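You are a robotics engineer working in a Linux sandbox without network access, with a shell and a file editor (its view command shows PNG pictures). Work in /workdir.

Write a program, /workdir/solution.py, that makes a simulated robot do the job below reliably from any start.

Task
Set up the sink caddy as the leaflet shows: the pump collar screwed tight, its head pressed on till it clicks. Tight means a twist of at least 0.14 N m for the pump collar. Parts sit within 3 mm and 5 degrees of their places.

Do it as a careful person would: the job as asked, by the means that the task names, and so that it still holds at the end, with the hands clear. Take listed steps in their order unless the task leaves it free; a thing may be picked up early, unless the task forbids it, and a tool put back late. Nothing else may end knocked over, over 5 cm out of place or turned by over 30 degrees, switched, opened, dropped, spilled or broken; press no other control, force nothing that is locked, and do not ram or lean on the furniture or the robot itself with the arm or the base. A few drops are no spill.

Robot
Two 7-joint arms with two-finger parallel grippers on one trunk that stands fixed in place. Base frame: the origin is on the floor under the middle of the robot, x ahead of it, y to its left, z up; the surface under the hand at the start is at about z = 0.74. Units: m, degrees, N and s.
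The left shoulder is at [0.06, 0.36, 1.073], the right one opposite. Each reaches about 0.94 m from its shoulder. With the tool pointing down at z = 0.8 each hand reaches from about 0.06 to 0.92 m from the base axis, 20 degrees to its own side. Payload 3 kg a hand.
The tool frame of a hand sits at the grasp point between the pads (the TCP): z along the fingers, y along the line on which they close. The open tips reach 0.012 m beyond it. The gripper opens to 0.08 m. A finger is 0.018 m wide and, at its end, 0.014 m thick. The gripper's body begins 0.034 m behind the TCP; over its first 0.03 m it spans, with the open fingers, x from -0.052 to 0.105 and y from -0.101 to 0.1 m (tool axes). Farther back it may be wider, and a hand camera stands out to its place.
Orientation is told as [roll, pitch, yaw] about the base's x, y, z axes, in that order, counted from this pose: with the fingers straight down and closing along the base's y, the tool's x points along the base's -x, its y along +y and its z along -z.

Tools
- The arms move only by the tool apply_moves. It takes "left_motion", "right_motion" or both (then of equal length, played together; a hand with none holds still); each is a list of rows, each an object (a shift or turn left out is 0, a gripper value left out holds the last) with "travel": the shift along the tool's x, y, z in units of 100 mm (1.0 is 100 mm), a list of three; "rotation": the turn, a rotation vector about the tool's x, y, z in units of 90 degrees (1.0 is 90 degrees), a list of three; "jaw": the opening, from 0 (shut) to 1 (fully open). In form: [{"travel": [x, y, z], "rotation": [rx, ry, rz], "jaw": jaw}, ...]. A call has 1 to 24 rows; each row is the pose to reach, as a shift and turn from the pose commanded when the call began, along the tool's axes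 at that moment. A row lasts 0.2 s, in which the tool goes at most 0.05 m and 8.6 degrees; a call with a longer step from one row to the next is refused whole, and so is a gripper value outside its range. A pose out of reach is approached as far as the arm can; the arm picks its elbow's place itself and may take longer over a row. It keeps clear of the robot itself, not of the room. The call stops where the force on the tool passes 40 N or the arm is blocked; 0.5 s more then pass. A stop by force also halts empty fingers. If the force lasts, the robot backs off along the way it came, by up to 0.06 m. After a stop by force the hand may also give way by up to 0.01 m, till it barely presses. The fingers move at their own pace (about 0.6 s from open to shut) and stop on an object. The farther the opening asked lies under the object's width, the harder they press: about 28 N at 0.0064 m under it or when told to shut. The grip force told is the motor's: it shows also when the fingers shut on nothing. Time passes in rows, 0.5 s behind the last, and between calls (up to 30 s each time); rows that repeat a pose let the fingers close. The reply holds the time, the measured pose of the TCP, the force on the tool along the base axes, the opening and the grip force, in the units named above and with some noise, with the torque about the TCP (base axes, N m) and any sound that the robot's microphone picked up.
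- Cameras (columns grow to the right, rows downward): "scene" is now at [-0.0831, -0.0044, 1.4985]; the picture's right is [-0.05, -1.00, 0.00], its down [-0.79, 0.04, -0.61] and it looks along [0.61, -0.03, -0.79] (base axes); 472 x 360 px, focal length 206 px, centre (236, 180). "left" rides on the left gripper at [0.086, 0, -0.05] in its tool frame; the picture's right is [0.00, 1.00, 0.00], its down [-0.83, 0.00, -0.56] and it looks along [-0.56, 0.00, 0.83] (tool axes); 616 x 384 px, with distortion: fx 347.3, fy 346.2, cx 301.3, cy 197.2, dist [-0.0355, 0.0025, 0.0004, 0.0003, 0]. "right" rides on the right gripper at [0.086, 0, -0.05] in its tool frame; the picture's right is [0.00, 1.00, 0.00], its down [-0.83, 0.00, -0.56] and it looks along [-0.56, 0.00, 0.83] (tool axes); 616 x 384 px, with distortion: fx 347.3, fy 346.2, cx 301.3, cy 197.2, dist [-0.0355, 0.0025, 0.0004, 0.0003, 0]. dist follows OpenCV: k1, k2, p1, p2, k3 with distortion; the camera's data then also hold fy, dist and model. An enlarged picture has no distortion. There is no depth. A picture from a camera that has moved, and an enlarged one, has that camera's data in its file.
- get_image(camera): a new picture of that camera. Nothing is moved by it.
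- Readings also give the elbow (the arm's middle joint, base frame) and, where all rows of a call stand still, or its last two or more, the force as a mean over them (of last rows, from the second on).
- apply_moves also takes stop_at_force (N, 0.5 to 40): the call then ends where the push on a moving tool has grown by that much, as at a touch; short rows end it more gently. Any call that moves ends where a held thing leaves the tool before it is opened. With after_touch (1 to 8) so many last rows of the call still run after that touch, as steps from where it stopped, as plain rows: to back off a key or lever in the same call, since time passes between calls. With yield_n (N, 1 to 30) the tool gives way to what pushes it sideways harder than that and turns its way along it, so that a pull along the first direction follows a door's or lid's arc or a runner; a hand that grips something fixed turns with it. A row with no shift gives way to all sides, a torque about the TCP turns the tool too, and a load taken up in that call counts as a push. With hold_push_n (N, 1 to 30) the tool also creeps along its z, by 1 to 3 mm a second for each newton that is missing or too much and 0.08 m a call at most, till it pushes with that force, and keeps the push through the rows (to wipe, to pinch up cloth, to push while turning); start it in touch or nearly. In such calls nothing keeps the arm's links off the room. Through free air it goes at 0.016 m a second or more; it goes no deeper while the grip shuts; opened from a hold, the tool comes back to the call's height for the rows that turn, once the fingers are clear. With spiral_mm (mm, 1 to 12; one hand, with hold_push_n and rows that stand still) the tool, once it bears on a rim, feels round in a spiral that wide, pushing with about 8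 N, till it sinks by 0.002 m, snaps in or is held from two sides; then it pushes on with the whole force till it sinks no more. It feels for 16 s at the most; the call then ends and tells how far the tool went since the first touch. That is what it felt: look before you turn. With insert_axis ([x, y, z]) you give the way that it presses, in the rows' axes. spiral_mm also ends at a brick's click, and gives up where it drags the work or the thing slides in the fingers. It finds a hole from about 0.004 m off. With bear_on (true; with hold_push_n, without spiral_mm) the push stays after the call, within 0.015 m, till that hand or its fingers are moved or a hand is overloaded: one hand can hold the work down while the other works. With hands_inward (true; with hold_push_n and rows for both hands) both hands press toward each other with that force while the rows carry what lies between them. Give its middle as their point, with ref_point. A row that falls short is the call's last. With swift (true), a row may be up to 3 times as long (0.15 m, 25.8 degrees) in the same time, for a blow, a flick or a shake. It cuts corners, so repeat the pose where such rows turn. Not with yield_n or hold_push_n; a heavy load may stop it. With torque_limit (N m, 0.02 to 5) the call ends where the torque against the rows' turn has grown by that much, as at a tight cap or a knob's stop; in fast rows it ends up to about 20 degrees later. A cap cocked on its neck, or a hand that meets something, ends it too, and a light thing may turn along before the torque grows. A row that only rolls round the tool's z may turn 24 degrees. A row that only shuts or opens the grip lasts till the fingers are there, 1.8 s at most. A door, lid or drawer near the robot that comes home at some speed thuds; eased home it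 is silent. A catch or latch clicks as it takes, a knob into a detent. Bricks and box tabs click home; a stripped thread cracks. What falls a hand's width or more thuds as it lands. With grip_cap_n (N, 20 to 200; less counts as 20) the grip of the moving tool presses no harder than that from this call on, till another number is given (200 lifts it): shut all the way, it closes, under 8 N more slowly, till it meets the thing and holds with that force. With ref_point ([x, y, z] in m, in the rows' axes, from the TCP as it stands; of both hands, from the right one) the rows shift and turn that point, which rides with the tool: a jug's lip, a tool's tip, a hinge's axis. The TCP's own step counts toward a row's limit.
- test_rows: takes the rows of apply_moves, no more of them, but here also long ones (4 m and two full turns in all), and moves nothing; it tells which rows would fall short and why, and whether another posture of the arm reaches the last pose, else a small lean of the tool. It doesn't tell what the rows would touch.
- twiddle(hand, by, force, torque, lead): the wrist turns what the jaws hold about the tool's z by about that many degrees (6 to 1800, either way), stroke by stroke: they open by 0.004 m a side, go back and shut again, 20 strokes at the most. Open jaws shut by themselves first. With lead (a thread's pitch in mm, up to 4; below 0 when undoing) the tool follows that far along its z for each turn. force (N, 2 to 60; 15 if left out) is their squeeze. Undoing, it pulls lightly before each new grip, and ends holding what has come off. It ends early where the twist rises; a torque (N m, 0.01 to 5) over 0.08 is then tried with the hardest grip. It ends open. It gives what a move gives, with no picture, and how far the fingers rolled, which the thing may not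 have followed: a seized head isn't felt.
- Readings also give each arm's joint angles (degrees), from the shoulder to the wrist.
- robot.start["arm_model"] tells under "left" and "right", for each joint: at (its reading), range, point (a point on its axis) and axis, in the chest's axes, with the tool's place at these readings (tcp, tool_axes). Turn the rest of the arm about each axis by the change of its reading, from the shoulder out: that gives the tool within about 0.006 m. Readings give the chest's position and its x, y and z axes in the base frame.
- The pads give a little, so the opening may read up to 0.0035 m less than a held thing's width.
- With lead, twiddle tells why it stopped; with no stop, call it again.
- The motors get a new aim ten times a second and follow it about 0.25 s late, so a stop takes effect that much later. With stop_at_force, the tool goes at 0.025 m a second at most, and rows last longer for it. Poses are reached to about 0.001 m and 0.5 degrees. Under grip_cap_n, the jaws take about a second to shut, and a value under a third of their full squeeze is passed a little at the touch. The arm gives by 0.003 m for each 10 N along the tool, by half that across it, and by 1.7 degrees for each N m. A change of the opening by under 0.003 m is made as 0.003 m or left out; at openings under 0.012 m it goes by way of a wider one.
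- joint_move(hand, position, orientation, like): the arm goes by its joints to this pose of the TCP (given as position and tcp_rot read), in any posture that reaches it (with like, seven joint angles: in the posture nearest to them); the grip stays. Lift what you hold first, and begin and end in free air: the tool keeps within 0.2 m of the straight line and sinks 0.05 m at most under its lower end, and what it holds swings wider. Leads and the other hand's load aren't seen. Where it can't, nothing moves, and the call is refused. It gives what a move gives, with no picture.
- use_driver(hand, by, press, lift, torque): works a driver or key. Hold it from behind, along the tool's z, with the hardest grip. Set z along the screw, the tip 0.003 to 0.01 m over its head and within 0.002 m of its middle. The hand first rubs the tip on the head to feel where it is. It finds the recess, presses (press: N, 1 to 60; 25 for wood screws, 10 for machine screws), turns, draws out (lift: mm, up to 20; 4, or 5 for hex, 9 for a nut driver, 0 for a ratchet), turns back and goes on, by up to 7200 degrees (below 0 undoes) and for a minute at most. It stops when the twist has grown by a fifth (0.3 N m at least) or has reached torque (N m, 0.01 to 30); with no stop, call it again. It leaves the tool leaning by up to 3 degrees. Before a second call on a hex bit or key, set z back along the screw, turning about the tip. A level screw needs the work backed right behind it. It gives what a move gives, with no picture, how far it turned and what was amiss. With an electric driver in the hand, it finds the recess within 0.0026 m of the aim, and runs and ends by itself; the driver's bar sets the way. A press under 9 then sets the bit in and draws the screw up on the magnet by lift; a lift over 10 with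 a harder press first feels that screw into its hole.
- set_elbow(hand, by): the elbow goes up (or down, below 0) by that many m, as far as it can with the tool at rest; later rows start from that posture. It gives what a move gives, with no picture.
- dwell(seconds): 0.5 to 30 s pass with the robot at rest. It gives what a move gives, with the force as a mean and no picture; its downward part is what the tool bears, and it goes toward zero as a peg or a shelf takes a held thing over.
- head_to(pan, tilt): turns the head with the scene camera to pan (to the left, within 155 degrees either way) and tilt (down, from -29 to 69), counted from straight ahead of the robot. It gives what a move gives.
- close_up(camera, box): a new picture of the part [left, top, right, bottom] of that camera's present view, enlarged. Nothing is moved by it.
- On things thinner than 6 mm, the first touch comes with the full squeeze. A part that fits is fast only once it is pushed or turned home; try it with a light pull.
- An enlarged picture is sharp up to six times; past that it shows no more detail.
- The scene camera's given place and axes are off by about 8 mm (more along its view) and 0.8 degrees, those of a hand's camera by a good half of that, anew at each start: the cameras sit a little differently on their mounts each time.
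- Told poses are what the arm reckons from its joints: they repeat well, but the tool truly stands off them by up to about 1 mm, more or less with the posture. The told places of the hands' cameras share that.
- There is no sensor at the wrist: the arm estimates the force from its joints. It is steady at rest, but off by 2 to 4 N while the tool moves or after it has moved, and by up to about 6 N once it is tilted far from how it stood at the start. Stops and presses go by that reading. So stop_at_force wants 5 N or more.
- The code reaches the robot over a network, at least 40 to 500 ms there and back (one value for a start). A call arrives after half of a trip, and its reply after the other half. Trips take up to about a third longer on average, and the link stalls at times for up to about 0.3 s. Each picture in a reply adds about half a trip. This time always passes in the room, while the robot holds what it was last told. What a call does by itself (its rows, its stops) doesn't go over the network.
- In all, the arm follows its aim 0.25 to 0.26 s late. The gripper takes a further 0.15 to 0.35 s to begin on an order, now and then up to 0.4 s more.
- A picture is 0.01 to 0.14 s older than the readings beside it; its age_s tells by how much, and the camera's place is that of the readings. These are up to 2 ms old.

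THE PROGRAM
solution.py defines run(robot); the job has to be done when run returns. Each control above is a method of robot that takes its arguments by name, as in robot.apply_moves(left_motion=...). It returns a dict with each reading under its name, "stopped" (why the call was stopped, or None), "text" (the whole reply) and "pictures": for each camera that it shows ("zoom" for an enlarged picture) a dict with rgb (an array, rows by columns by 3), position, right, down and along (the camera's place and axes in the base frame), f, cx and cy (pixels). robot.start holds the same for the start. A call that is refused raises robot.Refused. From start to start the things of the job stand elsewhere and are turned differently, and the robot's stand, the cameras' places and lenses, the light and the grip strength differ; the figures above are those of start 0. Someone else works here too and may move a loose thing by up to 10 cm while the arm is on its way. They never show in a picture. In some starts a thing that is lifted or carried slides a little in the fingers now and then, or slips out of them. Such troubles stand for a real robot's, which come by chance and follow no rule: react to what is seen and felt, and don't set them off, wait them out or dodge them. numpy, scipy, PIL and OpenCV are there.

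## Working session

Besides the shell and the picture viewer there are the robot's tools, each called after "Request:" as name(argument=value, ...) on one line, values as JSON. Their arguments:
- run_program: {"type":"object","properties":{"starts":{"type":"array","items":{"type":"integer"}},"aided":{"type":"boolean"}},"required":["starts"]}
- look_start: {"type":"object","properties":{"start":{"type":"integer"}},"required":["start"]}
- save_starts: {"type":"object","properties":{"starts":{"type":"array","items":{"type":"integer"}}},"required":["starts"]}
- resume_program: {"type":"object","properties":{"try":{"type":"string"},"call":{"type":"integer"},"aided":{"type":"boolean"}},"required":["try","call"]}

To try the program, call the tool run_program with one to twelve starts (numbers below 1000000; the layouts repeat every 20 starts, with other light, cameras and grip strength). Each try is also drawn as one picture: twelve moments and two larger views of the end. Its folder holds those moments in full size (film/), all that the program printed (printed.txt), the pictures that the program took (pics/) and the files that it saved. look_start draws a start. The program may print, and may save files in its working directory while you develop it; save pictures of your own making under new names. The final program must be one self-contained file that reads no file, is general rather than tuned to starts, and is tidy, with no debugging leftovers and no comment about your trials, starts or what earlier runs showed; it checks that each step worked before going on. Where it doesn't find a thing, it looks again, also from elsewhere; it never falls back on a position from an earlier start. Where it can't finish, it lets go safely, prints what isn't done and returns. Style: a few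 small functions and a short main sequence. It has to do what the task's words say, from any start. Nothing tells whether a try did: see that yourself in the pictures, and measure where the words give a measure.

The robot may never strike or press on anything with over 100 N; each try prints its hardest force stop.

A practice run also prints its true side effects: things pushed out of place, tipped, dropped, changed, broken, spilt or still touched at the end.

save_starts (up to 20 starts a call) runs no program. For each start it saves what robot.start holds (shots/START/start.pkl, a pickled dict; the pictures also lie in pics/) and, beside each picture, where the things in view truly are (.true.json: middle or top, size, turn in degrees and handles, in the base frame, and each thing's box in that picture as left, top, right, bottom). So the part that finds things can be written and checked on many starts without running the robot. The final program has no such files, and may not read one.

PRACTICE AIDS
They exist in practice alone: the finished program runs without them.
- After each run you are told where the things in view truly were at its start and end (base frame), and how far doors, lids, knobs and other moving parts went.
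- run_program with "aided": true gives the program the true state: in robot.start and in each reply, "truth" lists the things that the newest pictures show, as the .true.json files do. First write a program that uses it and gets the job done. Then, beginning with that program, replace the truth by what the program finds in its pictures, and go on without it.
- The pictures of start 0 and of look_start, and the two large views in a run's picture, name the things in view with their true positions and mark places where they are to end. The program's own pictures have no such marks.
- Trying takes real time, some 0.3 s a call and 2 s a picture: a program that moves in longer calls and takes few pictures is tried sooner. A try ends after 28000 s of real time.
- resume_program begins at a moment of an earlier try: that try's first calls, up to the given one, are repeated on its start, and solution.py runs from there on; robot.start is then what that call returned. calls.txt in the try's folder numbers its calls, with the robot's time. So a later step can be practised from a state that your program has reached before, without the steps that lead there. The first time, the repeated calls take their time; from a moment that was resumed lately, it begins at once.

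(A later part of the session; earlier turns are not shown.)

```bash
cd /workdir && cat src/d_arms.py src/g_looking.py
```

```text
# ------------------------------------------------------------------ the arms

DOWN = turned(Y, 180)
SLIP = "left the tool"
Load = namedtuple("Load", "name T width")     # what a hand holds, its pose in the tool's frame, its width there


def hand_points(widths, step=0.008):
    """Points all over the hand, for each of these openings."""
    finger, fine, coarse = FINGER.surface(step * 0.6), PALM.surface(step), PALM.surface(step * 1.4)
    palm = np.r_[fine[fine[:, 2] > -0.07], coarse[coarse[:, 2] <= -0.07]]
    spread = np.r_[0 * palm, 0 * finger + Y / 2, 0 * finger - Y / 2]
    return np.float32(np.r_[palm, finger, finger * (1, -1, 1)] + np.multiply.outer(widths, spread))


def hand_room(distance, tools, widths):
    """The least of the distances of the hand's points, for each tool pose and opening."""
    return in_batches(100, lambda some, theirs: distance(carry(np.float32(some), hand_points(theirs))).min(1), tools, widths)


class Arm:
    """Kinematics, bulk and plain moves of one arm."""

    def __init__(self, link, side):
        model, chest = link.now["arm_model"][side], np.array(link.now["chest position"])
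        self.link, self.side, self.zero = link, side, np.array(model["at"])
        self.low, self.high = np.array(model["range"]).T + [[6], [-6]]
        self.high[5] = 130
        self.pivots, self.axes = np.array(model["point"]) + chest, unit(np.array(model["axis"]))
        self.tool = frame(model["tcp"] + chest, model["tool_axes"][2], model["tool_axes"][1])
        self.balls, self.trail = self.bulk(), []
        camera = link.now["pictures"][side]
        self.mount = Mount(MOUNT, inv(self.pose) @ frame(camera["position"], camera["along"], camera["down"]))
        self.aim = self.pose    # the commanded pose, from which rows count
        self.load = None

    def bulk(self):
        """Balls that cover the links: the link's number, the middle and the radius."""
        (shoulder, _, upper, elbow, wrist, _, flange), axes = self.pivots, self.axes
        back = axes[4] * np.sign(axes[4] @ (elbow - wrist))
        balls = [(2, shoulder + s * (upper - shoulder), 0.072) for s in (0.35, 0.6, 0.85)]
        balls += [(2, elbow + s * axes[3], 0.066) for s in (-0.05, 0, 0.05)]
        balls += [(4, wrist + s * back, 0.064) for s in (0.36, 0.3, 0.24, 0.18, 0.12)]
        balls += [(4, wrist + s * back + side * axes[5], 0.056) for s in (0, 0.07) for side in (-0.07, 0, 0.07)]
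        balls += [(5, flange - s * self.tool[:3, 2], 0.057) for s in (0.06, 0.1, 0.14)]
        return [np.array(column) for column in zip(*balls)]

    joints = property(lambda self: np.array(self.link.now[self.side + "_joint angles"]))
    width = property(lambda self: self.link.now[self.side + "_gripper_width"])
    is_empty = property(lambda self: self.width < 0.001 or self.link.now[self.side + "_finger_force"] < 1)

    @property
    def pose(self):
        T = pose(self.link.now[self.side + "_position"])
        T[:3, :3] = Rotation.from_euler("xyz", self.link.now[self.side + "_tcp_rot"], degrees=True).as_matrix()
        return T @ DOWN

    def links(self, joints):
        steps = pose(self.pivots, (np.atleast_2d(joints) - self.zero)[..., None] * self.axes) @ pose(-self.pivots)
        for k in range(1, 7):
            steps[:, k] = steps[:, k - 1] @ steps[:, k]
        return steps

    def tool_at(self, joints):
        return self.links(joints)[:, 6] @ self.tool

    def balls_at(self, joints):
        link, middles, radii = self.balls
        return carry(self.links(joints)[:, link], middles[:, None])[:, :, 0], radii

    def solve(self, goals, joints, rounds=30):
        """Postures near the given ones that bring the tool to the goals, and whether they do."""
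        joints = np.array(np.broadcast_to(joints, goals.shape[:-2] + (7,)), float).reshape(-1, 7)
        for _ in range(rounds):
            links = self.links(joints)
            tool = links[:, 6] @ self.tool
            axes = (links[..., :3, :3] @ self.axes[..., None])[..., 0]
            levers = tool[:, None, :3, 3] - carry(links, self.pivots[:, None])[:, :, 0]
            J = np.concatenate([np.cross(axes, levers), 0.3 * axes], 2)
            error = np.c_[goals[..., :3, 3] - tool[:, :3, 3], 0.3 * np.radians(turn_of(goals @ inv(tool)))]
            if np.abs(error).max() < 1e-4:
                break
            step = np.degrees(J @ np.linalg.solve(J.swapaxes(1, 2) @ J + 2e-4 * np.eye(6), error[..., None]))[..., 0]
            joints = np.clip(joints + step / np.maximum(1, np.abs(step).max(1, keepdims=True) / 25), self.low, self.high)
        return joints, norm(error, axis=1) < 1e-3

    def move(self, goal, speed=0.15, **options):
        """Go straight to the goal; tells why the arm was stopped, or None."""
        for _ in range(12):
            distance, angle = gap(self.aim, goal)
            count = int(max(distance / speed / 0.2, angle / 7)) + 1
            steps = between(np.eye(4), inv(self.aim) @ goal, np.arange(1, count + 1) / count)[:24]
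            self.aim = self.aim @ steps[-1]
            stopped = self.rows([dict(travel=list(10 * T[:3, 3]), rotation=list(turn_of(T) / 90)) for T in steps], **options)
            if SLIP not in stopped if stopped else count <= 24:
                break
        return stopped

    def rows(self, rows, **options):
        return self.call("apply_moves", **{self.side + "_motion": rows}, **options)

    def call(self, name, **arguments):
        """Make a call that moves this arm; tells why it was stopped, or None."""
        stopped = self.link.call(name, **arguments)["stopped"]
        if stopped or sum(gap(self.aim, self.pose) / np.array((0.002, 2))) > 1:
            self.aim = self.pose
        for arm in self.link.arms:
            arm.check_load(stopped)
        return stopped

    def check_load(self, stopped):
        """Make sure that the hand still holds its part; the grip's readings take a moment to settle."""
        if self.load and (self.is_empty or SLIP in str(stopped)):
            self.link.call("dwell", seconds=1)
            if self.is_empty:
                (name, held, _), self.load = self.load, None
                self.link.traces[name] = middle_of(name, self.pose @ held)
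                raise Trouble(f"the {name} slipped out of the fingers")

    def grip(self, width):
        self.rows([dict(jaw=float(np.clip(width / 0.08, 0, 1)))])

    def swing(self, joints, goal=None):
        """Go by the joints to this posture, in stretches short enough for the robot; tells whether it got there."""
        start = self.joints
        tools = self.tool_at(np.linspace(start, joints, 9))
        chord = np.linspace(tools[0, :3, 3], tools[-1, :3, 3], 9)
        if norm(tools[:, :3, 3] - chord, axis=1).max() > 0.08 or tools[:, 2, 3].min() < chord[:, 2].min() - 0.03:
            return self.swing((start + joints) / 2) and self.swing(joints, goal)
        goal = tools[-1] if goal is None else goal
        with warnings.catch_warnings():
            warnings.simplefilter("ignore")     # at a pitch of 90 degrees any of the equal sets of angles will do
            angles = Rotation.from_matrix((goal @ DOWN)[:3, :3]).as_euler("xyz", degrees=True)
        before, self.aim = self.aim, goal
        try:
            stopped = self.call("joint_move", hand=self.side, position=list(goal[:3, 3]), orientation=list(angles), like=list(joints))
        except Refusal:
            self.aim = before
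            return False
        self.trail.append(start)
        if stopped and SLIP not in stopped:
            raise Trouble(f"the {self.side} arm was {stopped}")
        return not stopped


class Link:
    """The robot with its arms, its newest readings and what it has heard of late."""

    def __init__(self, robot):
        self.robot, self.now, self.heard = robot, dict(robot.start), ""
        self.traces = {}        # where each part was last known to be
        self.arms = [Arm(self, side) for side in ("left", "right")]

    def call(self, name, **arguments):
        try:
            reply = getattr(self.robot, name)(**arguments)
        except self.robot.Refused as why:
            raise Refusal(f"{name} was refused: {why}")
        self.now.update(reply)
        self.heard += f" {reply.get('heard', '')}"
        return reply


# ------------------------------------------------------------------ the room and paths through it

class World:
    """What stands where."""
    FAR = 0.06

    def __init__(self, robot):
        self.link = Link(robot)
        self.arms = self.link.arms
        self.poses, self.placed, self.fastened = {"mast": np.eye(4)}, [], []
        self.unsure = set(SOUGHT)               # the things that have to be looked for
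        self.wall, self.front = 0.54, 0.25      # y of the side wall, x of the table's near edge

    def solids(self, *but):
        return [(SHAPES[name], T) for name, T in self.poses.items() if name in SOUGHT and name not in but]

    def other(self, arm):
        return self.arms[arm is self.arms[0]]

    def note(self, name, T):
        """Note a thing's pose, and take along what has been put in or on it."""
        for part in self.placed:
            if PARTS[part].host == name:
                self.note(part, T @ inv(self.poses[name]) @ self.poses[part])
        self.poses[name] = T

    def distance(self, points, skip=(), far=FAR, floor=True):
        """How far points are from the table, the side wall and the things that stand about; at most far."""
        flat = points.reshape(-1, 3)
        x, y, z = np.ascontiguousarray(flat.T, np.float32)
        out = np.minimum(np.minimum(z - np.float32(TABLE_Z * floor), np.float32(self.wall) - y), np.float32(far))
        for name, T in self.poses.items():
            if name not in skip:
                shape = SHAPES[name]
                middle, half = carry(T, shape.middle)[0], np.abs(T[:3, :3]) @ (shape.high - shape.low) / 2 + far
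                low, high = np.float32([middle - half, middle + half])
                near = np.flatnonzero((z < high[2]) & (x > low[0]) & (x < high[0]) & (y > low[1]) & (y < high[1]))
                if len(near):
                    out[near] = np.minimum(out[near], shape.distance(carry(inv(T), flat[near])))
        return out.reshape(points.shape[:-1])

    def room_for_arm(self, arm, joints):
        """Clearance of the arm's links from the room, and of the links and the hand from the other arm."""
        middles, radii = arm.balls_at(joints)
        room = (self.distance(middles, far=0.12) - radii).min(1)
        (mine, my_radii), (theirs, their_radii) = with_hand(arm, joints), with_hand(self.other(arm), self.other(arm).joints)
        apart = norm(mine[:, :, None] - theirs[0], axis=-1) - my_radii[:, None] - their_radii
        return np.minimum(room, apart.min((1, 2)))

    def room_for(self, arm, joints):
        """Clearance of the whole arm with what it holds, even if that slides down a little."""
        tools = arm.tool_at(joints)
        points = carry(tools, hand_points(arm.width, 0.016))
        if arm.load:
            load = carry(tools @ arm.load.T, SHAPES[arm.load.name].surface(0.008))
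            points = np.concatenate([points, load, load - 0.02 * Z], 1)
        return np.minimum(self.room_for_arm(arm, joints), self.distance(points).min(1))

    def free_way(self, arm, a, b, margin=0.02):
        """Whether the arm can swing from a to b; close to its ends the way may be as tight as they are."""
        count = int(np.abs(b - a).max() / 2.5) + 3
        room = self.room_for(arm, np.linspace(a, b, count))
        from_a = np.linspace(0, np.abs(b - a).max(), count) * 0.0004
        return (room >= np.minimum(margin, np.minimum(room[0] + from_a, room[-1] + from_a[::-1]) - 0.002)).all()

    def waypoints(self, arm, goal):
        """The arm's posture, the goal, and free postures on, over and around the straight way between them."""
        ends = np.array([arm.joints, goal])
        line = np.linspace(*ends, 7)
        tools = arm.tool_at(line)
        tools[:, :3, 3] = np.linspace(tools[0, :3, 3], tools[-1, :3, 3], 7)
        shifts = [(x, 0, z) for x in (0, -0.07, -0.14, 0.07) for z in (0, 0.03, 0.06, 0.1, 0.15, 0.22)]
        over = arm.solve(every(pose(shifts), tools), np.tile(line, (len(shifts), 1)))[0]
        around = np.tile(line, (9, 1)) + RANDOM.normal(size=(63, 7)) * np.linspace(5, 35, 63)[:, None]
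        nodes = np.clip(np.vstack([over, around, *arm.trail[-8:]]), arm.low, arm.high)
        return np.r_[ends, nodes[self.room_for(arm, nodes) > 0.025]]

    def detour(self, arm, goal):
        """Postures by which the arm can swing to the goal posture, low over the table if it carries something; or None."""
        nodes = self.waypoints(arm, goal)
        tools = arm.tool_at(nodes)
        places = middle_of(arm.load.name, tools @ arm.load.T) if arm.load else tools[:, :3, 3]
        lengths = norm(places[:, None] - places, axis=-1) + norm(nodes[:, None] - nodes, axis=-1) / 600
        risk = 1 + ((places[:, 2] - TABLE_Z) / 0.11) ** 4 + (np.maximum(self.front + 0.12 - places[:, 0], 0) / 0.04) ** 3
        lengths = (0.01 + lengths ** 2) * (np.maximum(risk[:, None], risk) if arm.load else 1)
        lengths[0, 1], tested = 0, set()
        while len(tested) < 400:
            before, path = dijkstra(lengths, indices=0, return_predecessors=True)[1], [1]
            while path[0] > 0:
                path.insert(0, before[path[0]])
            if path[0] < 0:
                break
            step = next((step for step in zip(path, path[1:]) if step not in tested), None)
            if step is None:
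                return list(nodes[path[1:]])
            tested.add(step)
            lengths[step] *= self.free_way(arm, *nodes[list(step)])
        return None

    def route(self, arm, goal, hasty):
        """A way to the goal posture, if hasty with as few stops as can be; or None."""
        if hasty and self.free_way(arm, arm.joints, goal):
            return [goal]
        stops, k = self.detour(arm, goal), 0
        while hasty and stops and k < len(stops) - 1:
            if self.free_way(arm, stops[k - 1] if k else arm.joints, stops[k + 1]):
                del stops[k]
            else:
                k += 1
        return stops

    def postures(self, arm, goals):
        """For each goal the best posture that reaches it clear of the room, and its cost (inf if there is none)."""
        goals = goals.reshape(-1, 4, 4)
        inward = 1 if arm.side == "left" else 0
        seeds = np.array([arm.joints] + [(a, 10, b, 110, c, 60, d) for a, b, c in ((0, 0, 0), (30, -20, 50), (-20, 30, -50))
                                         for d in (-130, 30)])
        goals = np.repeat(goals, len(seeds), 0)
        joints, reached = arm.solve(goals, np.tile(seeds, (len(goals) // len(seeds), 1)))
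        room = np.full(len(goals), -1.0)
        if reached.any():
            room[reached] = in_batches(1000, lambda some: self.room_for_arm(arm, some), joints[reached])
        slack = np.minimum(joints - arm.low, arm.high - joints)
        cost = (np.maximum(0, 20 - slack) ** 2).sum(1) / 400 + np.maximum(0, 45 - joints[:, 3]) / 20 \
            + np.maximum(0, 0.045 - room) * 40 + np.abs(joints[:, [0, 2, 4]]).sum(1) / 300 + norm(joints - arm.joints, axis=1) / 600
        cost = np.where(room > 0.012, cost, np.inf).reshape(-1, len(seeds))
        return joints.reshape(-1, len(seeds), 7)[np.arange(len(cost)), cost.argmin(1)], cost.min(1)

    def go(self, arm, goals, costs=0.0, margin=0.03):
        """Swing to the cheapest of the goals to which there is a way, and tell which that is."""
        goals = goals.reshape(-1, 4, 4)
        joints, cost = self.postures(arm, goals)
        cost = np.where(self.room_for(arm, joints) > margin, cost + costs, np.inf)
        for k in np.argsort(cost)[:min(12, np.isfinite(cost).sum())]:
            if self.follow(arm, joints[k], goals[k]):
                return k
        raise NoWay(f"no way for the {arm.side} arm")

    def follow(self, arm, joints, goal):
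        """Swing to the posture, which puts the tool at the goal; tells whether a way was found."""
        if np.abs(joints - arm.joints).max() < 15 and sum(gap(arm.pose, goal) / np.array((0.003, 1))) < 1:
            return True
        for attempt in range(4):
            route = self.route(arm, joints, hasty=not attempt)
            if route is None:
                break
            if all(arm.swing(q) for q in route[:-1]) and arm.swing(joints, goal):
                return True
        return False


def with_hand(arm, joints):
    """The arm's balls and a few more that cover its hand."""
    middles, radii = arm.balls_at(joints)
    hand = carry(arm.tool_at(joints), np.array([(0, -0.06, -0.075), (0, 0.06, -0.075), (0, 0, -0.01), (0.08, 0, -0.065)]))
    return np.concatenate([middles, hand], 1), np.r_[radii, 0.068, 0.068, 0.06, 0.035]



# ------------------------------------------------------------------ looking

LIKELY, CERTAIN = 0.42, 0.6     # shares of a thing's outline that lie on edges; below the second, other poses are tried


def hand_solids(arm):
    return [(PALM, arm.pose)] + [(FINGER, T) for T in every(arm.pose, OBLONG, pose(Y * arm.width / 2))]


def points_of(name, T, count=200):
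    return carry(T, SHAPES[name].skin()[:count, :3]).reshape(-1, 3)


def look(world, arm, *clusters):
    """A picture from the hand's camera, and close-ups of those clusters of points that are small in it."""
    world.link.call("dwell", seconds=0.5)
    data = world.link.call("get_image", camera=arm.side)["pictures"][arm.side]
    wide = Picture(data, arm.pose, arm.mount, Slack(DRIFT), hand_solids(arm)[1:] + hand_solids(world.other(arm)))
    pictures = [wide]
    for points in clusters:
        pixels = wide.pixels(points[wide.shows(points)])
        half = max(np.ptp(pixels, axis=0) / wide.size * 0.6 + 0.04) * wide.size if 3 * len(pixels) > len(points) else wide.size
        if half[0] < 0.4 * wide.size[0]:
            middle = np.clip((pixels.min(0) + pixels.max(0)) / 2, half, wide.size - half)
            data = world.link.call("close_up", camera=arm.side, box=np.r_[middle - half, middle + half].round().astype(int).tolist())
            pictures.append(Picture(data["pictures"]["zoom"], wide.tool, arm.mount, wide.drift, wide.screens))
    return pictures


def aim(world, arm, eyes, point, costs=0.0, rolls=(0, 180)):
    """Bring the hand's camera to the best of these places, looking at the point."""
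    eyes = np.reshape(eyes, (-1, 3))
    down = np.where(np.abs(unit(point - eyes)[:, 2:]) > 0.9, -X, -Z)
    goals = every(frame(eyes, point - eyes, down), turned(Z, np.array(rolls)), inv(arm.mount.T))
    world.go(arm, goals, np.repeat(np.broadcast_to(costs, len(eyes)), len(rolls)))


def view(world, arm, eye, point, rolls=(0, 180)):
    """A picture of the point from about this place or, if need be, from a little higher and nearer to the robot."""
    eyes = eye + RANDOM.uniform(-0.015, 0.015, 3) * (X + Y) + np.outer((0, 0.04, 0.08), Z - X)
    aim(world, arm, eyes, np.array(point), (0, 1, 2), rolls)
    return look(world, arm)[0]


def watch(world, arm, points, screens, across=(), slant=45):
    """Aim at the points from where most of them are seen, at about this slant and across the lines of sight given."""
    middle = (points.min(0) + points.max(0)) / 2
    ways = np.concatenate([np.cos(up) * circle(16) + np.sin(up) * Z for up in np.radians([20, 35, 50, 70])])
    eyes = middle + ways * (0.24 + norm(np.ptp(points, axis=0)) / 4)
    costs = np.abs(np.degrees(np.arcsin(ways[:, 2])) - slant) / 60 + RANDOM.uniform(0, 0.3, len(ways))
    costs += [4 * hidden(points, eye, screens + hand_solids(world.other(arm))).mean() for eye in eyes]
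    for eye in across:
        costs += 1.5 * (ways @ unit(eye - middle)) ** 4
    aim(world, arm, np.r_[eyes, eyes + 0.12 * ways], middle, np.r_[costs, costs + 0.5])


def eye_of(arm):
    return (arm.pose @ arm.mount.T)[:3, 3]


def side_views(world, arm, name, points, clusters, count, seen_from=(), slant=25):
    """Pictures of these points of a part from so many sides, as far as the arm can get there."""
    pictures, eyes = [], list(seen_from)
    for _ in range(count):
        with suppress(NoWay):
            watch(world, arm, points, world.solids(name), eyes, slant)
            pictures += look(world, arm, *clusters)
            eyes.append(eye_of(arm))
    return pictures


def park(world, *arms):
    """Take those of the arms that hold nothing out of the way."""
    for arm in arms:
        goal = pose((0.3, 0.38, 1.18) if arm.side == "left" else (0.3, -0.5, 1.15)) @ DOWN
        if not arm.load and gap(arm.pose, goal)[0] > 0.01:
            world.go(arm, goal, margin=0)


def looker(world, y):
    """The arm on this side of the table, or the other one if its hand is full; the one not chosen makes room."""
    arm = min(world.arms, key=lambda arm: (bool(arm.load), (arm.side == "left") != (y > 0)))
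    park(world, world.other(arm))
    return arm


def seat_camera(picture):
    """Learn roughly how the camera sits on the hand from where the open finger tips appear."""
    note_table_colour(picture)
    span = (-0.015, 0.015, 0.0015)
    shifts = grid_points(span, span, np.arange(*span)).reshape(-1, 3)
    picture.mount.add(np.r_[-shifts[likeness(TIPS, pose(shifts), [picture.from_hand()], 0.001).argmax()], 0, 0, 0])
    fit(TIPS, np.eye(4), [picture.from_hand()], (), 0.002, FIXED, [picture.mount])


def calibrate(world, overviews):
    """Find the caddy, and learn from views of it and of the finger tips exactly how the cameras sit."""
    caddy, score = find(world, "caddy", overviews)
    if score < 0.15:
        raise Trouble("the caddy was not found")
    top, pictures = caddy[:3, 3] + 0.017 * Z, []
    for side in (-1, 1):
        arm = looker(world, side)
        for offset, rolls in (((-0.15, 0.08 * side, 0.28), (180,)), ((0, 0.17 * side, 0.3), (-90 * side,)), ((0, 0, 0.36), (0, 30, -30))):
            with suppress(NoWay):
                pictures.append(view(world, arm, top + offset, top, rolls))
    guess = Guess(SHAPES["caddy"], caddy, pictures, LEVEL)
    adjust([guess], (), 0.01, [Slack(FIXED)])
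    for reach in (0.008, 0.003):
        adjust([guess, Guess(TIPS, np.eye(4), [picture.from_hand() for picture in pictures])], (), reach,
               [arm.mount for arm in world.arms] + [picture.drift for picture in pictures])
    if guess.score < 0.35 or len(pictures) < 5:
        raise Trouble("the caddy could not be measured")
    world.note("caddy", guess.T)
    world.unsure.discard("caddy")
    return pictures


def first_look(world):
    """Set up the cameras and find the caddy, the table's near edge and the wall beside it."""
    pictures = [view(world, arm, (0.55, y, 1.22), (0.58, y, TABLE_Z), (180,)) for arm, y in zip(world.arms[::-1], (-0.22, 0.25))]
    for picture in pictures:
        seat_camera(picture)
    pictures += calibrate(world, pictures)
    world.front = table_edge(pictures, -X, (0.15, 0.55), (-0.5, 0.5), True).min() - 0.005
    world.wall = table_edge(pictures, Y, (0.47, 0.8), (0.4, 0.9), False).min() + 0.005
    return pictures


def overview(world):
    """Pictures of the table from above, and one of the leaflet from the front."""
    views = [((world.front + x, world.wall - y, 1.16), (world.front + 0.2, world.wall - y, TABLE_Z))
             for x, y in ((0.27, 0.26), (0.08, 0.28), (0.08, 0.5), (0.27, 0.48), (0.27, 0.73), (0.08, 0.7))]
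    pictures = []
    for eye, point in views + [((0.45, -0.1, 1.22), (0.88, -0.05, 0.83))]:
        with suppress(NoWay):
            pictures.append(view(world, looker(world, eye[1] - world.wall + 0.6), eye, point))
    return pictures


def make_sure(world, name, pictures=()):
    """Measure a thing from close by; in doubt, search those pictures and the given ones for it."""
    for enough in LIKELY - np.array((0, 0.03, 0.06)):
        T = world.poses[name]
        points = points_of(name, T)
        close = side_views(world, looker(world, T[1, 3] + 0.05), name, points, [points], 2, slant=60)
        if close:
            pictures = [*pictures, *close]
            T, score = refine(world, name, T, close)
            world.note(name, T if score > CERTAIN else find(world, name, close if score > LIKELY else pictures, [T])[0])
            if score > enough and is_same(name, T, world.poses[name]):
                world.link.traces[name] = middle_of(name, T)
                return world.unsure.discard(name)
    raise Trouble(f"the {name} was not found")


def look_round(world, name):
    """Pictures from three sides of the ground where the part was last known to be."""
    ground = world.link.traces[name] * (X + Y) + (TABLE_Z + 0.02) * Z + np.r_[0.02 * circle(8), 0.06 * circle(16)]
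    return side_views(world, looker(world, ground[0, 1] + 0.05), name, ground, [], 3, slant=60)


def take_stock(world):
    """Look over the table, and find whatever is not yet known, no longer where it was, or next to such a part."""
    park(world, *world.arms)
    world.poses.update(dict.fromkeys(UNSEEN, np.eye(4)))
    pictures = (first_look(world) if "caddy" not in world.poses else []) + overview(world)
    if len(pictures) < 4:
        raise Trouble("the table could not be looked over")
    loose = [name for name in SOUGHT if name in world.poses and name not in world.placed]
    for name in loose:
        fitted, score = refine(world, name, world.poses[name], pictures)
        if score < 0.3 or not is_same(name, world.poses[name], fitted):
            world.unsure.add(name)
    for lost in sorted(world.unsure & set(PARTS) & set(world.link.traces)):
        pictures += look_round(world, lost)
        world.unsure.update(name for name in loose if name in PARTS and nearness(world, lost, middle_of(name, world.poses[name])) > 0.5)
    sought = [name for name in SOUGHT if name in world.unsure]
    before = {name: [world.poses.pop(name)] for name in sought if name in PARTS and name in world.poses}
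    for name in sought:
        T, score = find(world, name, pictures, likely_poses(world, name) + before.get(name, []))
        if name in FURNITURE and score < 0.25:
            raise Trouble(f"the {name} was not found")
        world.note(name, T)
    world.unsure -= {"board", "leaflet"}
    for name in sorted(world.unsure, key=lambda name: world.poses[name][1, 3]):
        with suppress(Trouble):
            make_sure(world, name, pictures)
    for name in UNSEEN:
        del world.poses[name]
    park(world, *world.arms)


def likely_poses(world, name):
    """Where a part may be without resting on anything flat: at its place or, for the rail, in its stand."""
    at_place = [place_of(world, name)] if name in PARTS and PARTS[name].host in ["caddy"] + world.placed else []
    return at_place + ([world.poses["board"] @ RAIL_STAND] if name == "rail" else [])
```

```bash
cd /workdir && cat src/f_planning.py
```

```text
# ------------------------------------------------------------------ where the parts go and how they can be held

ROUND, SQUARE, OBLONG, PLAIN = [turned(Z, np.arange(0, 360, step)) for step in (15, 90, 180, 360)]

# In the leaflet's order: what each part sits on, its place there, how deep it is put in and how much deeper it goes
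# when it is fastened (all in mm), and its symmetries.
Part = namedtuple("Part", "host place depth draw turns")
PARTS = {"bottle": Part("caddy", (-80, -11, 14), 20, 0, SQUARE),
         "collar": Part("bottle", (0, 0, 87.3), 77, 5.7, ROUND),
         "head": Part("collar", (0, 0, 30), 4, 6.5, PLAIN),
         "grid": Part("caddy", (0, -11, 14), 20, 0, OBLONG),
         "scourer": Part("caddy", (0, -11, 19), 37, 0, np.array([np.eye(4), pose((0, 0, 0.09), (180, 0, 0))])),
         "cup": Part("caddy", (80, -11, 14), 20, 0, ROUND),
         "brush": Part("caddy", (80, -11, 19), 33, 0, ROUND),
         "rail": Part("caddy", (0, 50, 14), 20, 0, OBLONG)}

# The ways to hold each part: middle (mm), closing direction, width (mm) and reluctance.
HOLDS = {
    "bottle": [((0, 0, 70), Y, 50, 0), ((0, 0, 55), Y, 50, 0.2)] + [((0, 0, 99), way, 24, 2) for way in circle(24)[:6]],
    "collar": [((0, 0, 9), Y, 33, 0), ((0, 13.5, 8.75), Z, 17.5, 4), ((0, 0, 29), Y, 13.6, 3)] + [((0, 0, z), Y, 6.2, 3) for z in (-30, -45, -60)],
    "head": [(z * Z + 7 * abs(way[1]) * aside, way, 25, 2 * abs(way[1]) + (z - 14) / 4)
             for way, aside, _ in ROUND[np.arange(-4, 5), :3, :3].swapaxes(1, 2) for z in (14, 18)]
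    + [((0, -28, 17), X, 7.6, 4), ((0, -15, 16), Y, 54.7, 3)],
    "grid": [((0, 42.5, 34), Y, 3, 0), ((0, 42.5, 34), X, 38, 0.5), ((0, 0, 3), X, 38, 1), ((0, 42.5, 14), X, 38, 2)]
    + [hold for side in (-1, 1) for hold in (((11 * side, 42.5, 28), Y, 3, 2), ((15 * side, 0, 2.5), Z, 5, 3), ((0, 22 * side, 0), X, 38, 2))],
    "scourer": [((x, 0, z), Y, 68, abs(x) / 7 + (72 - z) / 27) for x in (0, -7, 7) for z in (72, 45)]
    + [((0, y, z), X, 30, abs(y) / 60 + (72 - z) / 27) for y in (0, -18, 18) for z in (72, 45)],
    "cup": [((0, 0, 34), Y, 54, 0), ((0, 25.4, 34), Y, 3, 1), ((0, 0, 20), Y, 54, 0.5)],
    "brush": [((0, 0, 62), Y, 30, 0), ((0, 0, 35), Y, 42, 0.5)],
    "rail": [((x, 0, 136), Y, 8, abs(x) / 30) for x in (0, -25, 25)] + [((90, 0, z), X, 8, 4 + abs(z - 70) / 20) for z in (50, 70)],
}
SPARE = 0.013       # how much wider than a part the fingers open
SQUASH = 0.6        # the share of its width to which the soft scourer is squeezed
HOVER = 0.07        # how far back from a grasp the hand stops to look
TIGHT, AMPLE = 0.0025, 0.012        # the least room that the hand needs, and all that it needs


def place_of(world, name, fastened=False):
    """Where the part is to be put, or to end once it is fastened."""
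    part = PARTS[name]
    place = (part.place + Z * part.draw * (not fastened)) / 1000
    return frame(carry(world.poses[part.host], place)[0], Z, world.poses["caddy"][:3, 1])


def nearest(name, T, goal):
    """The pose, of all that the part's symmetries make equal to the goal, that is least turned from T."""
    if PARTS[name].turns is ROUND:
        return frame(goal[:3, 3], goal[:3, 2], T[:3, 1])
    goals = every(goal, PARTS[name].turns)
    return goals[gap(T, goals)[1].argmin()]


def is_home(world, name, T, leeway=1.0, fastened=False):
    """Whether the part at T is well within 3 mm and 5 degrees of its place, or on its way there if yet to be fastened."""
    goal, middle = nearest(name, T, place_of(world, name, True)), pose(SHAPES[name].middle)
    shift, play = (T @ middle - goal @ middle)[:3, 3], 0 if fastened else PARTS[name].draw / 1000
    shift[2] -= np.clip(shift[2], 0, play)
    return norm(shift) < leeway * 0.002 and gap(T, goal)[1] < leeway * (6 if play else 3.2)


Grasps = namedtuple("Grasps", "tools widths costs")     # tool poses on a part, and the width and reluctance of each


def valid(name, grasps):
    """Those of the grasps at which only the pads meet the part."""
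    distance = SHAPES[name].distance
    for back, spare, need in ((0, 0.004, 0.001), (0, SPARE, 0.0018), (0.015, SPARE, 0.0018), (0.03, SPARE, 0.0018)):
        keep = hand_room(distance, grasps.tools @ pose(-back * Z), grasps.widths + spare) > need
        grasps = Grasps(*[column[keep] for column in grasps])
    return grasps


def joined(*sets):
    return Grasps(*map(np.concatenate, zip(*sets)))


def grasps_of(name):
    memo, backs = SHAPES[name].memo, {"head": (0, 4, 8), "collar": (0, 4, 8), "rail": (0, 9.5)}.get(name, (0,))
    if "grasps" not in memo:
        found = [(tool, width / 1000, reluctance + 0.06 * back) for middle, closing, width, reluctance in HOLDS[name] for back in backs
                 for tool in every(frame(np.array(middle) / 1000, -Y if closing is Z else -Z, closing),
                                   turned(Y, np.arange(0, 360, 15)), OBLONG, pose(-back * Z / 1000))]
        memo["grasps"] = valid(name, Grasps(*map(np.array, zip(*found))))
    return memo["grasps"]


def way_out(world, name, T):
    """The shift, upward if possible, by which the part comes free of what is around it."""
    ways = unit(np.r_[[Z], Z + 0.4 * circle(8), Z + circle(8)])
    points = carry(T, SHAPES[name].surface(0.004)) + ways[:, None, None] * np.linspace(0.015, 0.075, 7)[:, None, None]
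    room = world.distance(points, (name,), 0.006).min((1, 2))
    return 0.075 * (Z if name == "rail" else ways[(room + 0.02 * ways[:, 2]).argmax()])


def tools_on(name, T, grasps):
    """The tool poses of the grasps, for each of the part's symmetries."""
    if PARTS[name].turns is ROUND and lean(T) > 3:
        T = frame(T[:3, 3], T[:3, 2], np.cross(Z, T[:3, 2]))
    return every(T, PARTS[name].turns, grasps.tools).reshape(-1, len(grasps.tools), 4, 4)


def clearance(world, tools, widths, shift, skip, least=TIGHT):
    """The room that the open hand has on its way to the tool poses and away from them by the shift."""
    room, widths = np.where(lean(tools) > 85, AMPLE, -1), np.broadcast_to(widths, tools.shape[:-2])
    for back, share in ((0, 0), (0.012, 0), (0.03, 0), (0.05, 0), (HOVER, 0), (0, 0.25), (0, 0.5), (0, 0.75), (0, 1)):
        left = room >= least
        here = hand_room(lambda points: world.distance(points, skip, AMPLE),
                         pose(share * shift + 0.001 * Z) @ tools[left] @ pose(-back * Z), widths[left] + SPARE)
        room[left] = np.minimum(room[left], here if back or share else np.where(here < TIGHT, here, AMPLE))
    return room


def odd_grasps(world, name):
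    """Grasps a little off those that come nearest to fitting into a tight spot."""
    T, grasps = world.poses[name], grasps_of(name)
    tools = tools_on(name, T, grasps)
    room = clearance(world, tools, grasps.widths, way_out(world, name, T), (name,), -0.012)
    turn, k = np.unravel_index(np.repeat(np.argsort(-room, axis=None)[:40], 60), room.shape)
    shifts = RANDOM.uniform(-1, 1, (len(k), 6)) * (0.005, 0, 0.003, 8, 8, 8)
    odd = valid(name, Grasps(grasps.tools[k] @ pose(shifts[:, :3], shifts[:, 3:]), grasps.widths[k], grasps.costs[k] + 3))
    room = clearance(world, tools_on(name, T, odd)[np.unique(turn)], odd.widths, way_out(world, name, T), (name,)).max(0)
    return Grasps(*[column[np.argsort(-room)[:60]] for column in odd])


def efforts(world, tools, widths, shift, skip):
    """For each arm and tool pose, what it costs to come there and to leave by the shift, and the arm's posture."""
    room = clearance(world, tools, widths, shift, skip)
    cost, free = ((180 - lean(tools)) / 60) ** 2 + ((AMPLE - room) / 0.007) ** 2, room >= TIGHT
    costs, joints = np.full((2,) + cost.shape, np.inf), np.zeros((2,) + cost.shape + (7,))
    for side, arm in enumerate(world.arms if free.any() else ()):
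        joints[side][free], effort = world.postures(arm, tools[free])
        for ends in (tools[free] @ pose(-HOVER * Z), pose(shift) @ tools[free]):
            there, reached = arm.solve(ends, joints[side][free])
            reached &= (np.abs(there - joints[side][free]).max(1) < 45) & (world.room_for_arm(arm, there) > 0.012)
            effort[~reached] = np.inf
        costs[side][free] = cost[free] + effort
    return costs, joints


Hold = namedtuple("Hold", "T shift tool joints")
Job = namedtuple("Job", "kind name arm width take put")


class Holds:
    """For each arm and grasp of a part at T: the cost, the tool's pose and the posture, coming or going by the shift."""

    def __init__(self, world, name, T, shift, grasps, skip=()):
        self.T, self.shift, tools = T, shift, tools_on(name, T, grasps)
        costs, joints = efforts(world, tools, grasps.widths, shift, skip + (name,))
        turn, (side, grasp) = costs.argmin(1), np.indices((2, len(grasps.tools)))
        self.costs, self.tools, self.joints = costs.min(1) + grasps.costs / 2, tools[turn, grasp], joints[side, turn, grasp]

    def __getitem__(self, k):
        return Hold(self.T, self.shift, self.tools[k], self.joints[k])


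def cheapest(costs):
    return np.unravel_index(costs.argmin(), costs.shape)


# ------------------------------------------------------------------ planning the next move of a part

def free_spots(world, name, avoid):
    """Up to three roomy places on the table, best first and well apart."""
    spots = grid_points((world.front + 0.1, 0.75, 0.02), (-0.55, world.wall - 0.14, 0.02), [TABLE_Z + 0.01]).reshape(-1, 3)
    low = world.distance(spots, (name,), 0.15, floor=False)
    high = np.min([world.distance(spots + z * Z, (name, "board", "caddy"), 0.16, floor=False) for z in (0.03, 0.1)], 0)
    worth = high + np.minimum(low, 0.08) + 0.1 * (1 - norm(spots[:, :2] - (0.45, -0.1), axis=1))
    worth[low < SHAPES[name].radius + 0.01] = 0
    for place in avoid:
        worth[norm(spots[:, :2] - place[:2], axis=1) < 0.2] = 0
    for _ in range(3):
        if worth.max() > 0:
            spot = spots[worth.argmax()]
            worth[norm(spots - spot, axis=1) < 0.15] = 0
            yield spot


def resting_poses(world, name, avoid):
    """Poses in which the part could be set down for a while."""
    rest = SOUGHT[name][1][0]
    yaws = PLAIN if PARTS[name].turns is ROUND and rest in STANDING else SQUARE
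    for spot in free_spots(world, name, avoid):
        yield from settler(world, name)(every(pose(spot), yaws, pose(turn=rest), pose(-SHAPES[name].middle)))


def first_holds(world, name):
    """The grasps to choose from, and their holds of the part as it is now: in a hand, or at rest."""
    grasps = grasps_of(name)
    for side, arm in enumerate(world.arms):
        if arm.load:
            grasps = joined(grasps, Grasps([inv(arm.load.T)], [arm.load.width], [0]))
            holds = Holds(world, name, arm.pose @ arm.load.T, 0 * Z, grasps)
            holds.costs[:], holds.costs[side, -1] = np.inf, 0
            return grasps, holds
    T = world.poses[name]
    holds = Holds(world, name, T, way_out(world, name, T), grasps)
    if holds.costs.min() > 5:
        grasps = joined(grasps, odd_grasps(world, name))
        holds = Holds(world, name, T, holds.shift, grasps)
    return grasps, holds


def cheapest_chain(holds, final, direct):
    """The cost of the cheapest chain of transfers from the first holds to the second, or to any, and its first stop."""
    costs = np.array([[(a.costs + b.costs).min() for b in holds] for a in holds])
    costs = np.where((np.arange(len(holds)) == 1) & final, costs, 1.5 + costs / 2)
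    costs[0, 1] += 0 if direct else 100
    totals, before = dijkstra(costs, indices=0, return_predecessors=True)
    end = stop = 1 if final else 1 + totals[1:].argmin()
    while before[stop] > 0:
        stop = before[stop]
    return totals[end], stop


def plan(world, name, direct=True, away_from=()):
    """The next move that brings the part nearer to its place or, if places are given, away from them."""
    grasps, first = first_holds(world, name)
    if np.isinf(first.costs.min()):
        blocker = not away_from and blocker_of(world, name)
        return plan(world, blocker, away_from=[first.T[:3, 3]]) if blocker else plan_shove(world, name)
    holds, final, cost = [first], not away_from, np.inf
    places = [(place_of(world, name), PARTS[name].depth / 1000)] * final
    for T, depth in places + [(T, 0) for T in resting_poses(world, name, away_from)]:
        holds.append(Holds(world, name, T, (depth + 0.015) * Z, grasps))
        cost, stop = cheapest_chain(holds, final, direct)
        if name == "rail" and final and cost > 7:
            return plan_hand_over(world, first, holds[1], grasps)
        if cost < 4.5 + first.costs.min() * (not depth) or name == "rail" and final:
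            break
    if np.isinf(cost):
        return plan_tipping(world, name, first, grasps, away_from)
    k = cheapest(first.costs + holds[stop].costs)
    return Job("insert" if final and stop == 1 else "set down", name, world.arms[k[0]], grasps.widths[k[1]], first[k], holds[stop][k])


def best_job(options, name):
    cost, job = min(options, key=lambda option: option[0], default=(np.inf, None))
    if np.isinf(cost):
        raise Trouble(f"no way to move the {name}")
    return job


def plan_tipping(world, name, first, grasps, avoid):
    """Set a fallen part down as near to its usual way of resting as the hand can turn it; it settles by itself."""
    options, rests, settle = [], SOUGHT[name][1], settler(world, name)
    order = RANDOM.permutation(np.argwhere(first.costs < first.costs.min() + 3))[:30]
    for spot, k in product(list(free_spots(world, name, avoid)), map(tuple, order if np.isfinite(first.costs.min()) else ())):
        held = inv(first.tools[k]) @ first.T
        poses = settle(every(pose(spot), SQUARE, DOWN, turned(Y, np.arange(-60, 61, 15)), held))
        costs, joints = [both[k[0]] for both in efforts(world, poses @ inv(held), grasps.widths[k[1]], 0.015 * Z, (name,))]
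        costs += first.costs[k] / 2 + askew(name, poses, rests[:1]) / 12 + askew(name, poses, rests) / 20
        put = Hold(poses[costs.argmin()], 0 * Z, poses[costs.argmin()] @ inv(held), joints[costs.argmin()])
        options.append((costs.min(), Job("set down", name, world.arms[k[0]], grasps.widths[k[1]], first[k], put)))
    return best_job(options, name)


def plan_hand_over(world, first, last, grasps):
    """Hold the fallen rail upright by a leg, so that the other hand can take it by its bar."""
    options, by_leg = [], np.abs(grasps.tools[:, 0, 1]) > 0.7
    for T in every(pose([(0.45, -0.05, TABLE_Z + 0.1), (0.55, 0.05, TABLE_Z + 0.12)]), ROUND[:12:2]):
        held_up = Holds(world, "rail", T, 0 * Z, grasps)
        costs = np.where(by_leg, first.costs + held_up.costs, np.inf) + (held_up.costs + last.costs).min(1)[::-1, None]
        k = cheapest(costs)
        options.append((costs[k], Job("hand over", "rail", world.arms[k[0]], grasps.widths[k[1]], first[k], held_up[k])))
    return best_job(options, "rail")


def blocker_of(world, name):
    """The loose part, if any, that is most in the way of taking this one."""
    T, loose = world.poses[name], [other for other in PARTS if other not in world.placed + [name, "rail"]]
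    loose.sort(key=lambda other: gap(T, world.poses[other])[0])
    for count in range(1, len(loose) + 1):
        if np.isfinite(Holds(world, name, T, 0.075 * Z, grasps_of(name), tuple(loose[:count])).costs.min()):
            return loose[count - 1]
    return None


def plan_shove(world, name):
    """Slide a part that cannot be gripped, with the shut fingers, to where it can."""
    T, options = world.poses[name], []
    points, middle = carry(T, SHAPES[name].surface(0.004)), middle_of(name, T)
    slants = pose(turn=np.r_[[0 * Z], 20 * circle(6), 40 * circle(6)])
    for way, length in product(circle(12), (0.03, 0.06, 0.1)):
        swept = points + 0.004 * Z + np.linspace(0.01, length, 8)[:, None, None] * way
        if world.distance(swept, (name,), 0.002).min() < 0.001 or swept[..., 0].min() < world.front + 0.03:
            continue
        touch = points[(points @ (way + Z / 2) + 3 * np.abs((points - middle) @ np.cross(Z, way))).argmin()]
        tools = every(pose(touch - 0.025 * way + max(points[:, 2].min() + 0.018 - touch[2], 0) * Z), slants, DOWN, ROUND[::2])
        shift, after = (length + 0.012) * way, pose(length * way) @ T
        costs, joints = efforts(world, tools, -SPARE, shift, (name,))
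        costs[:, clearance(world, tools, -SPARE, 0 * Z, ()) < TIGHT] = np.inf
        k = cheapest(costs)
        if np.isfinite(costs[k]):
            cost = costs[k] + 20 * length + min(Holds(world, name, after, 0.075 * Z, grasps_of(name)).costs.min(), RANDOM.uniform(20, 30))
            options.append((cost, Job("shove", name, world.arms[k[0]], 0, Hold(T, shift, tools[k[1]], joints[k]), Hold(after, *[None] * 3))))
    return best_job(options, name)
```

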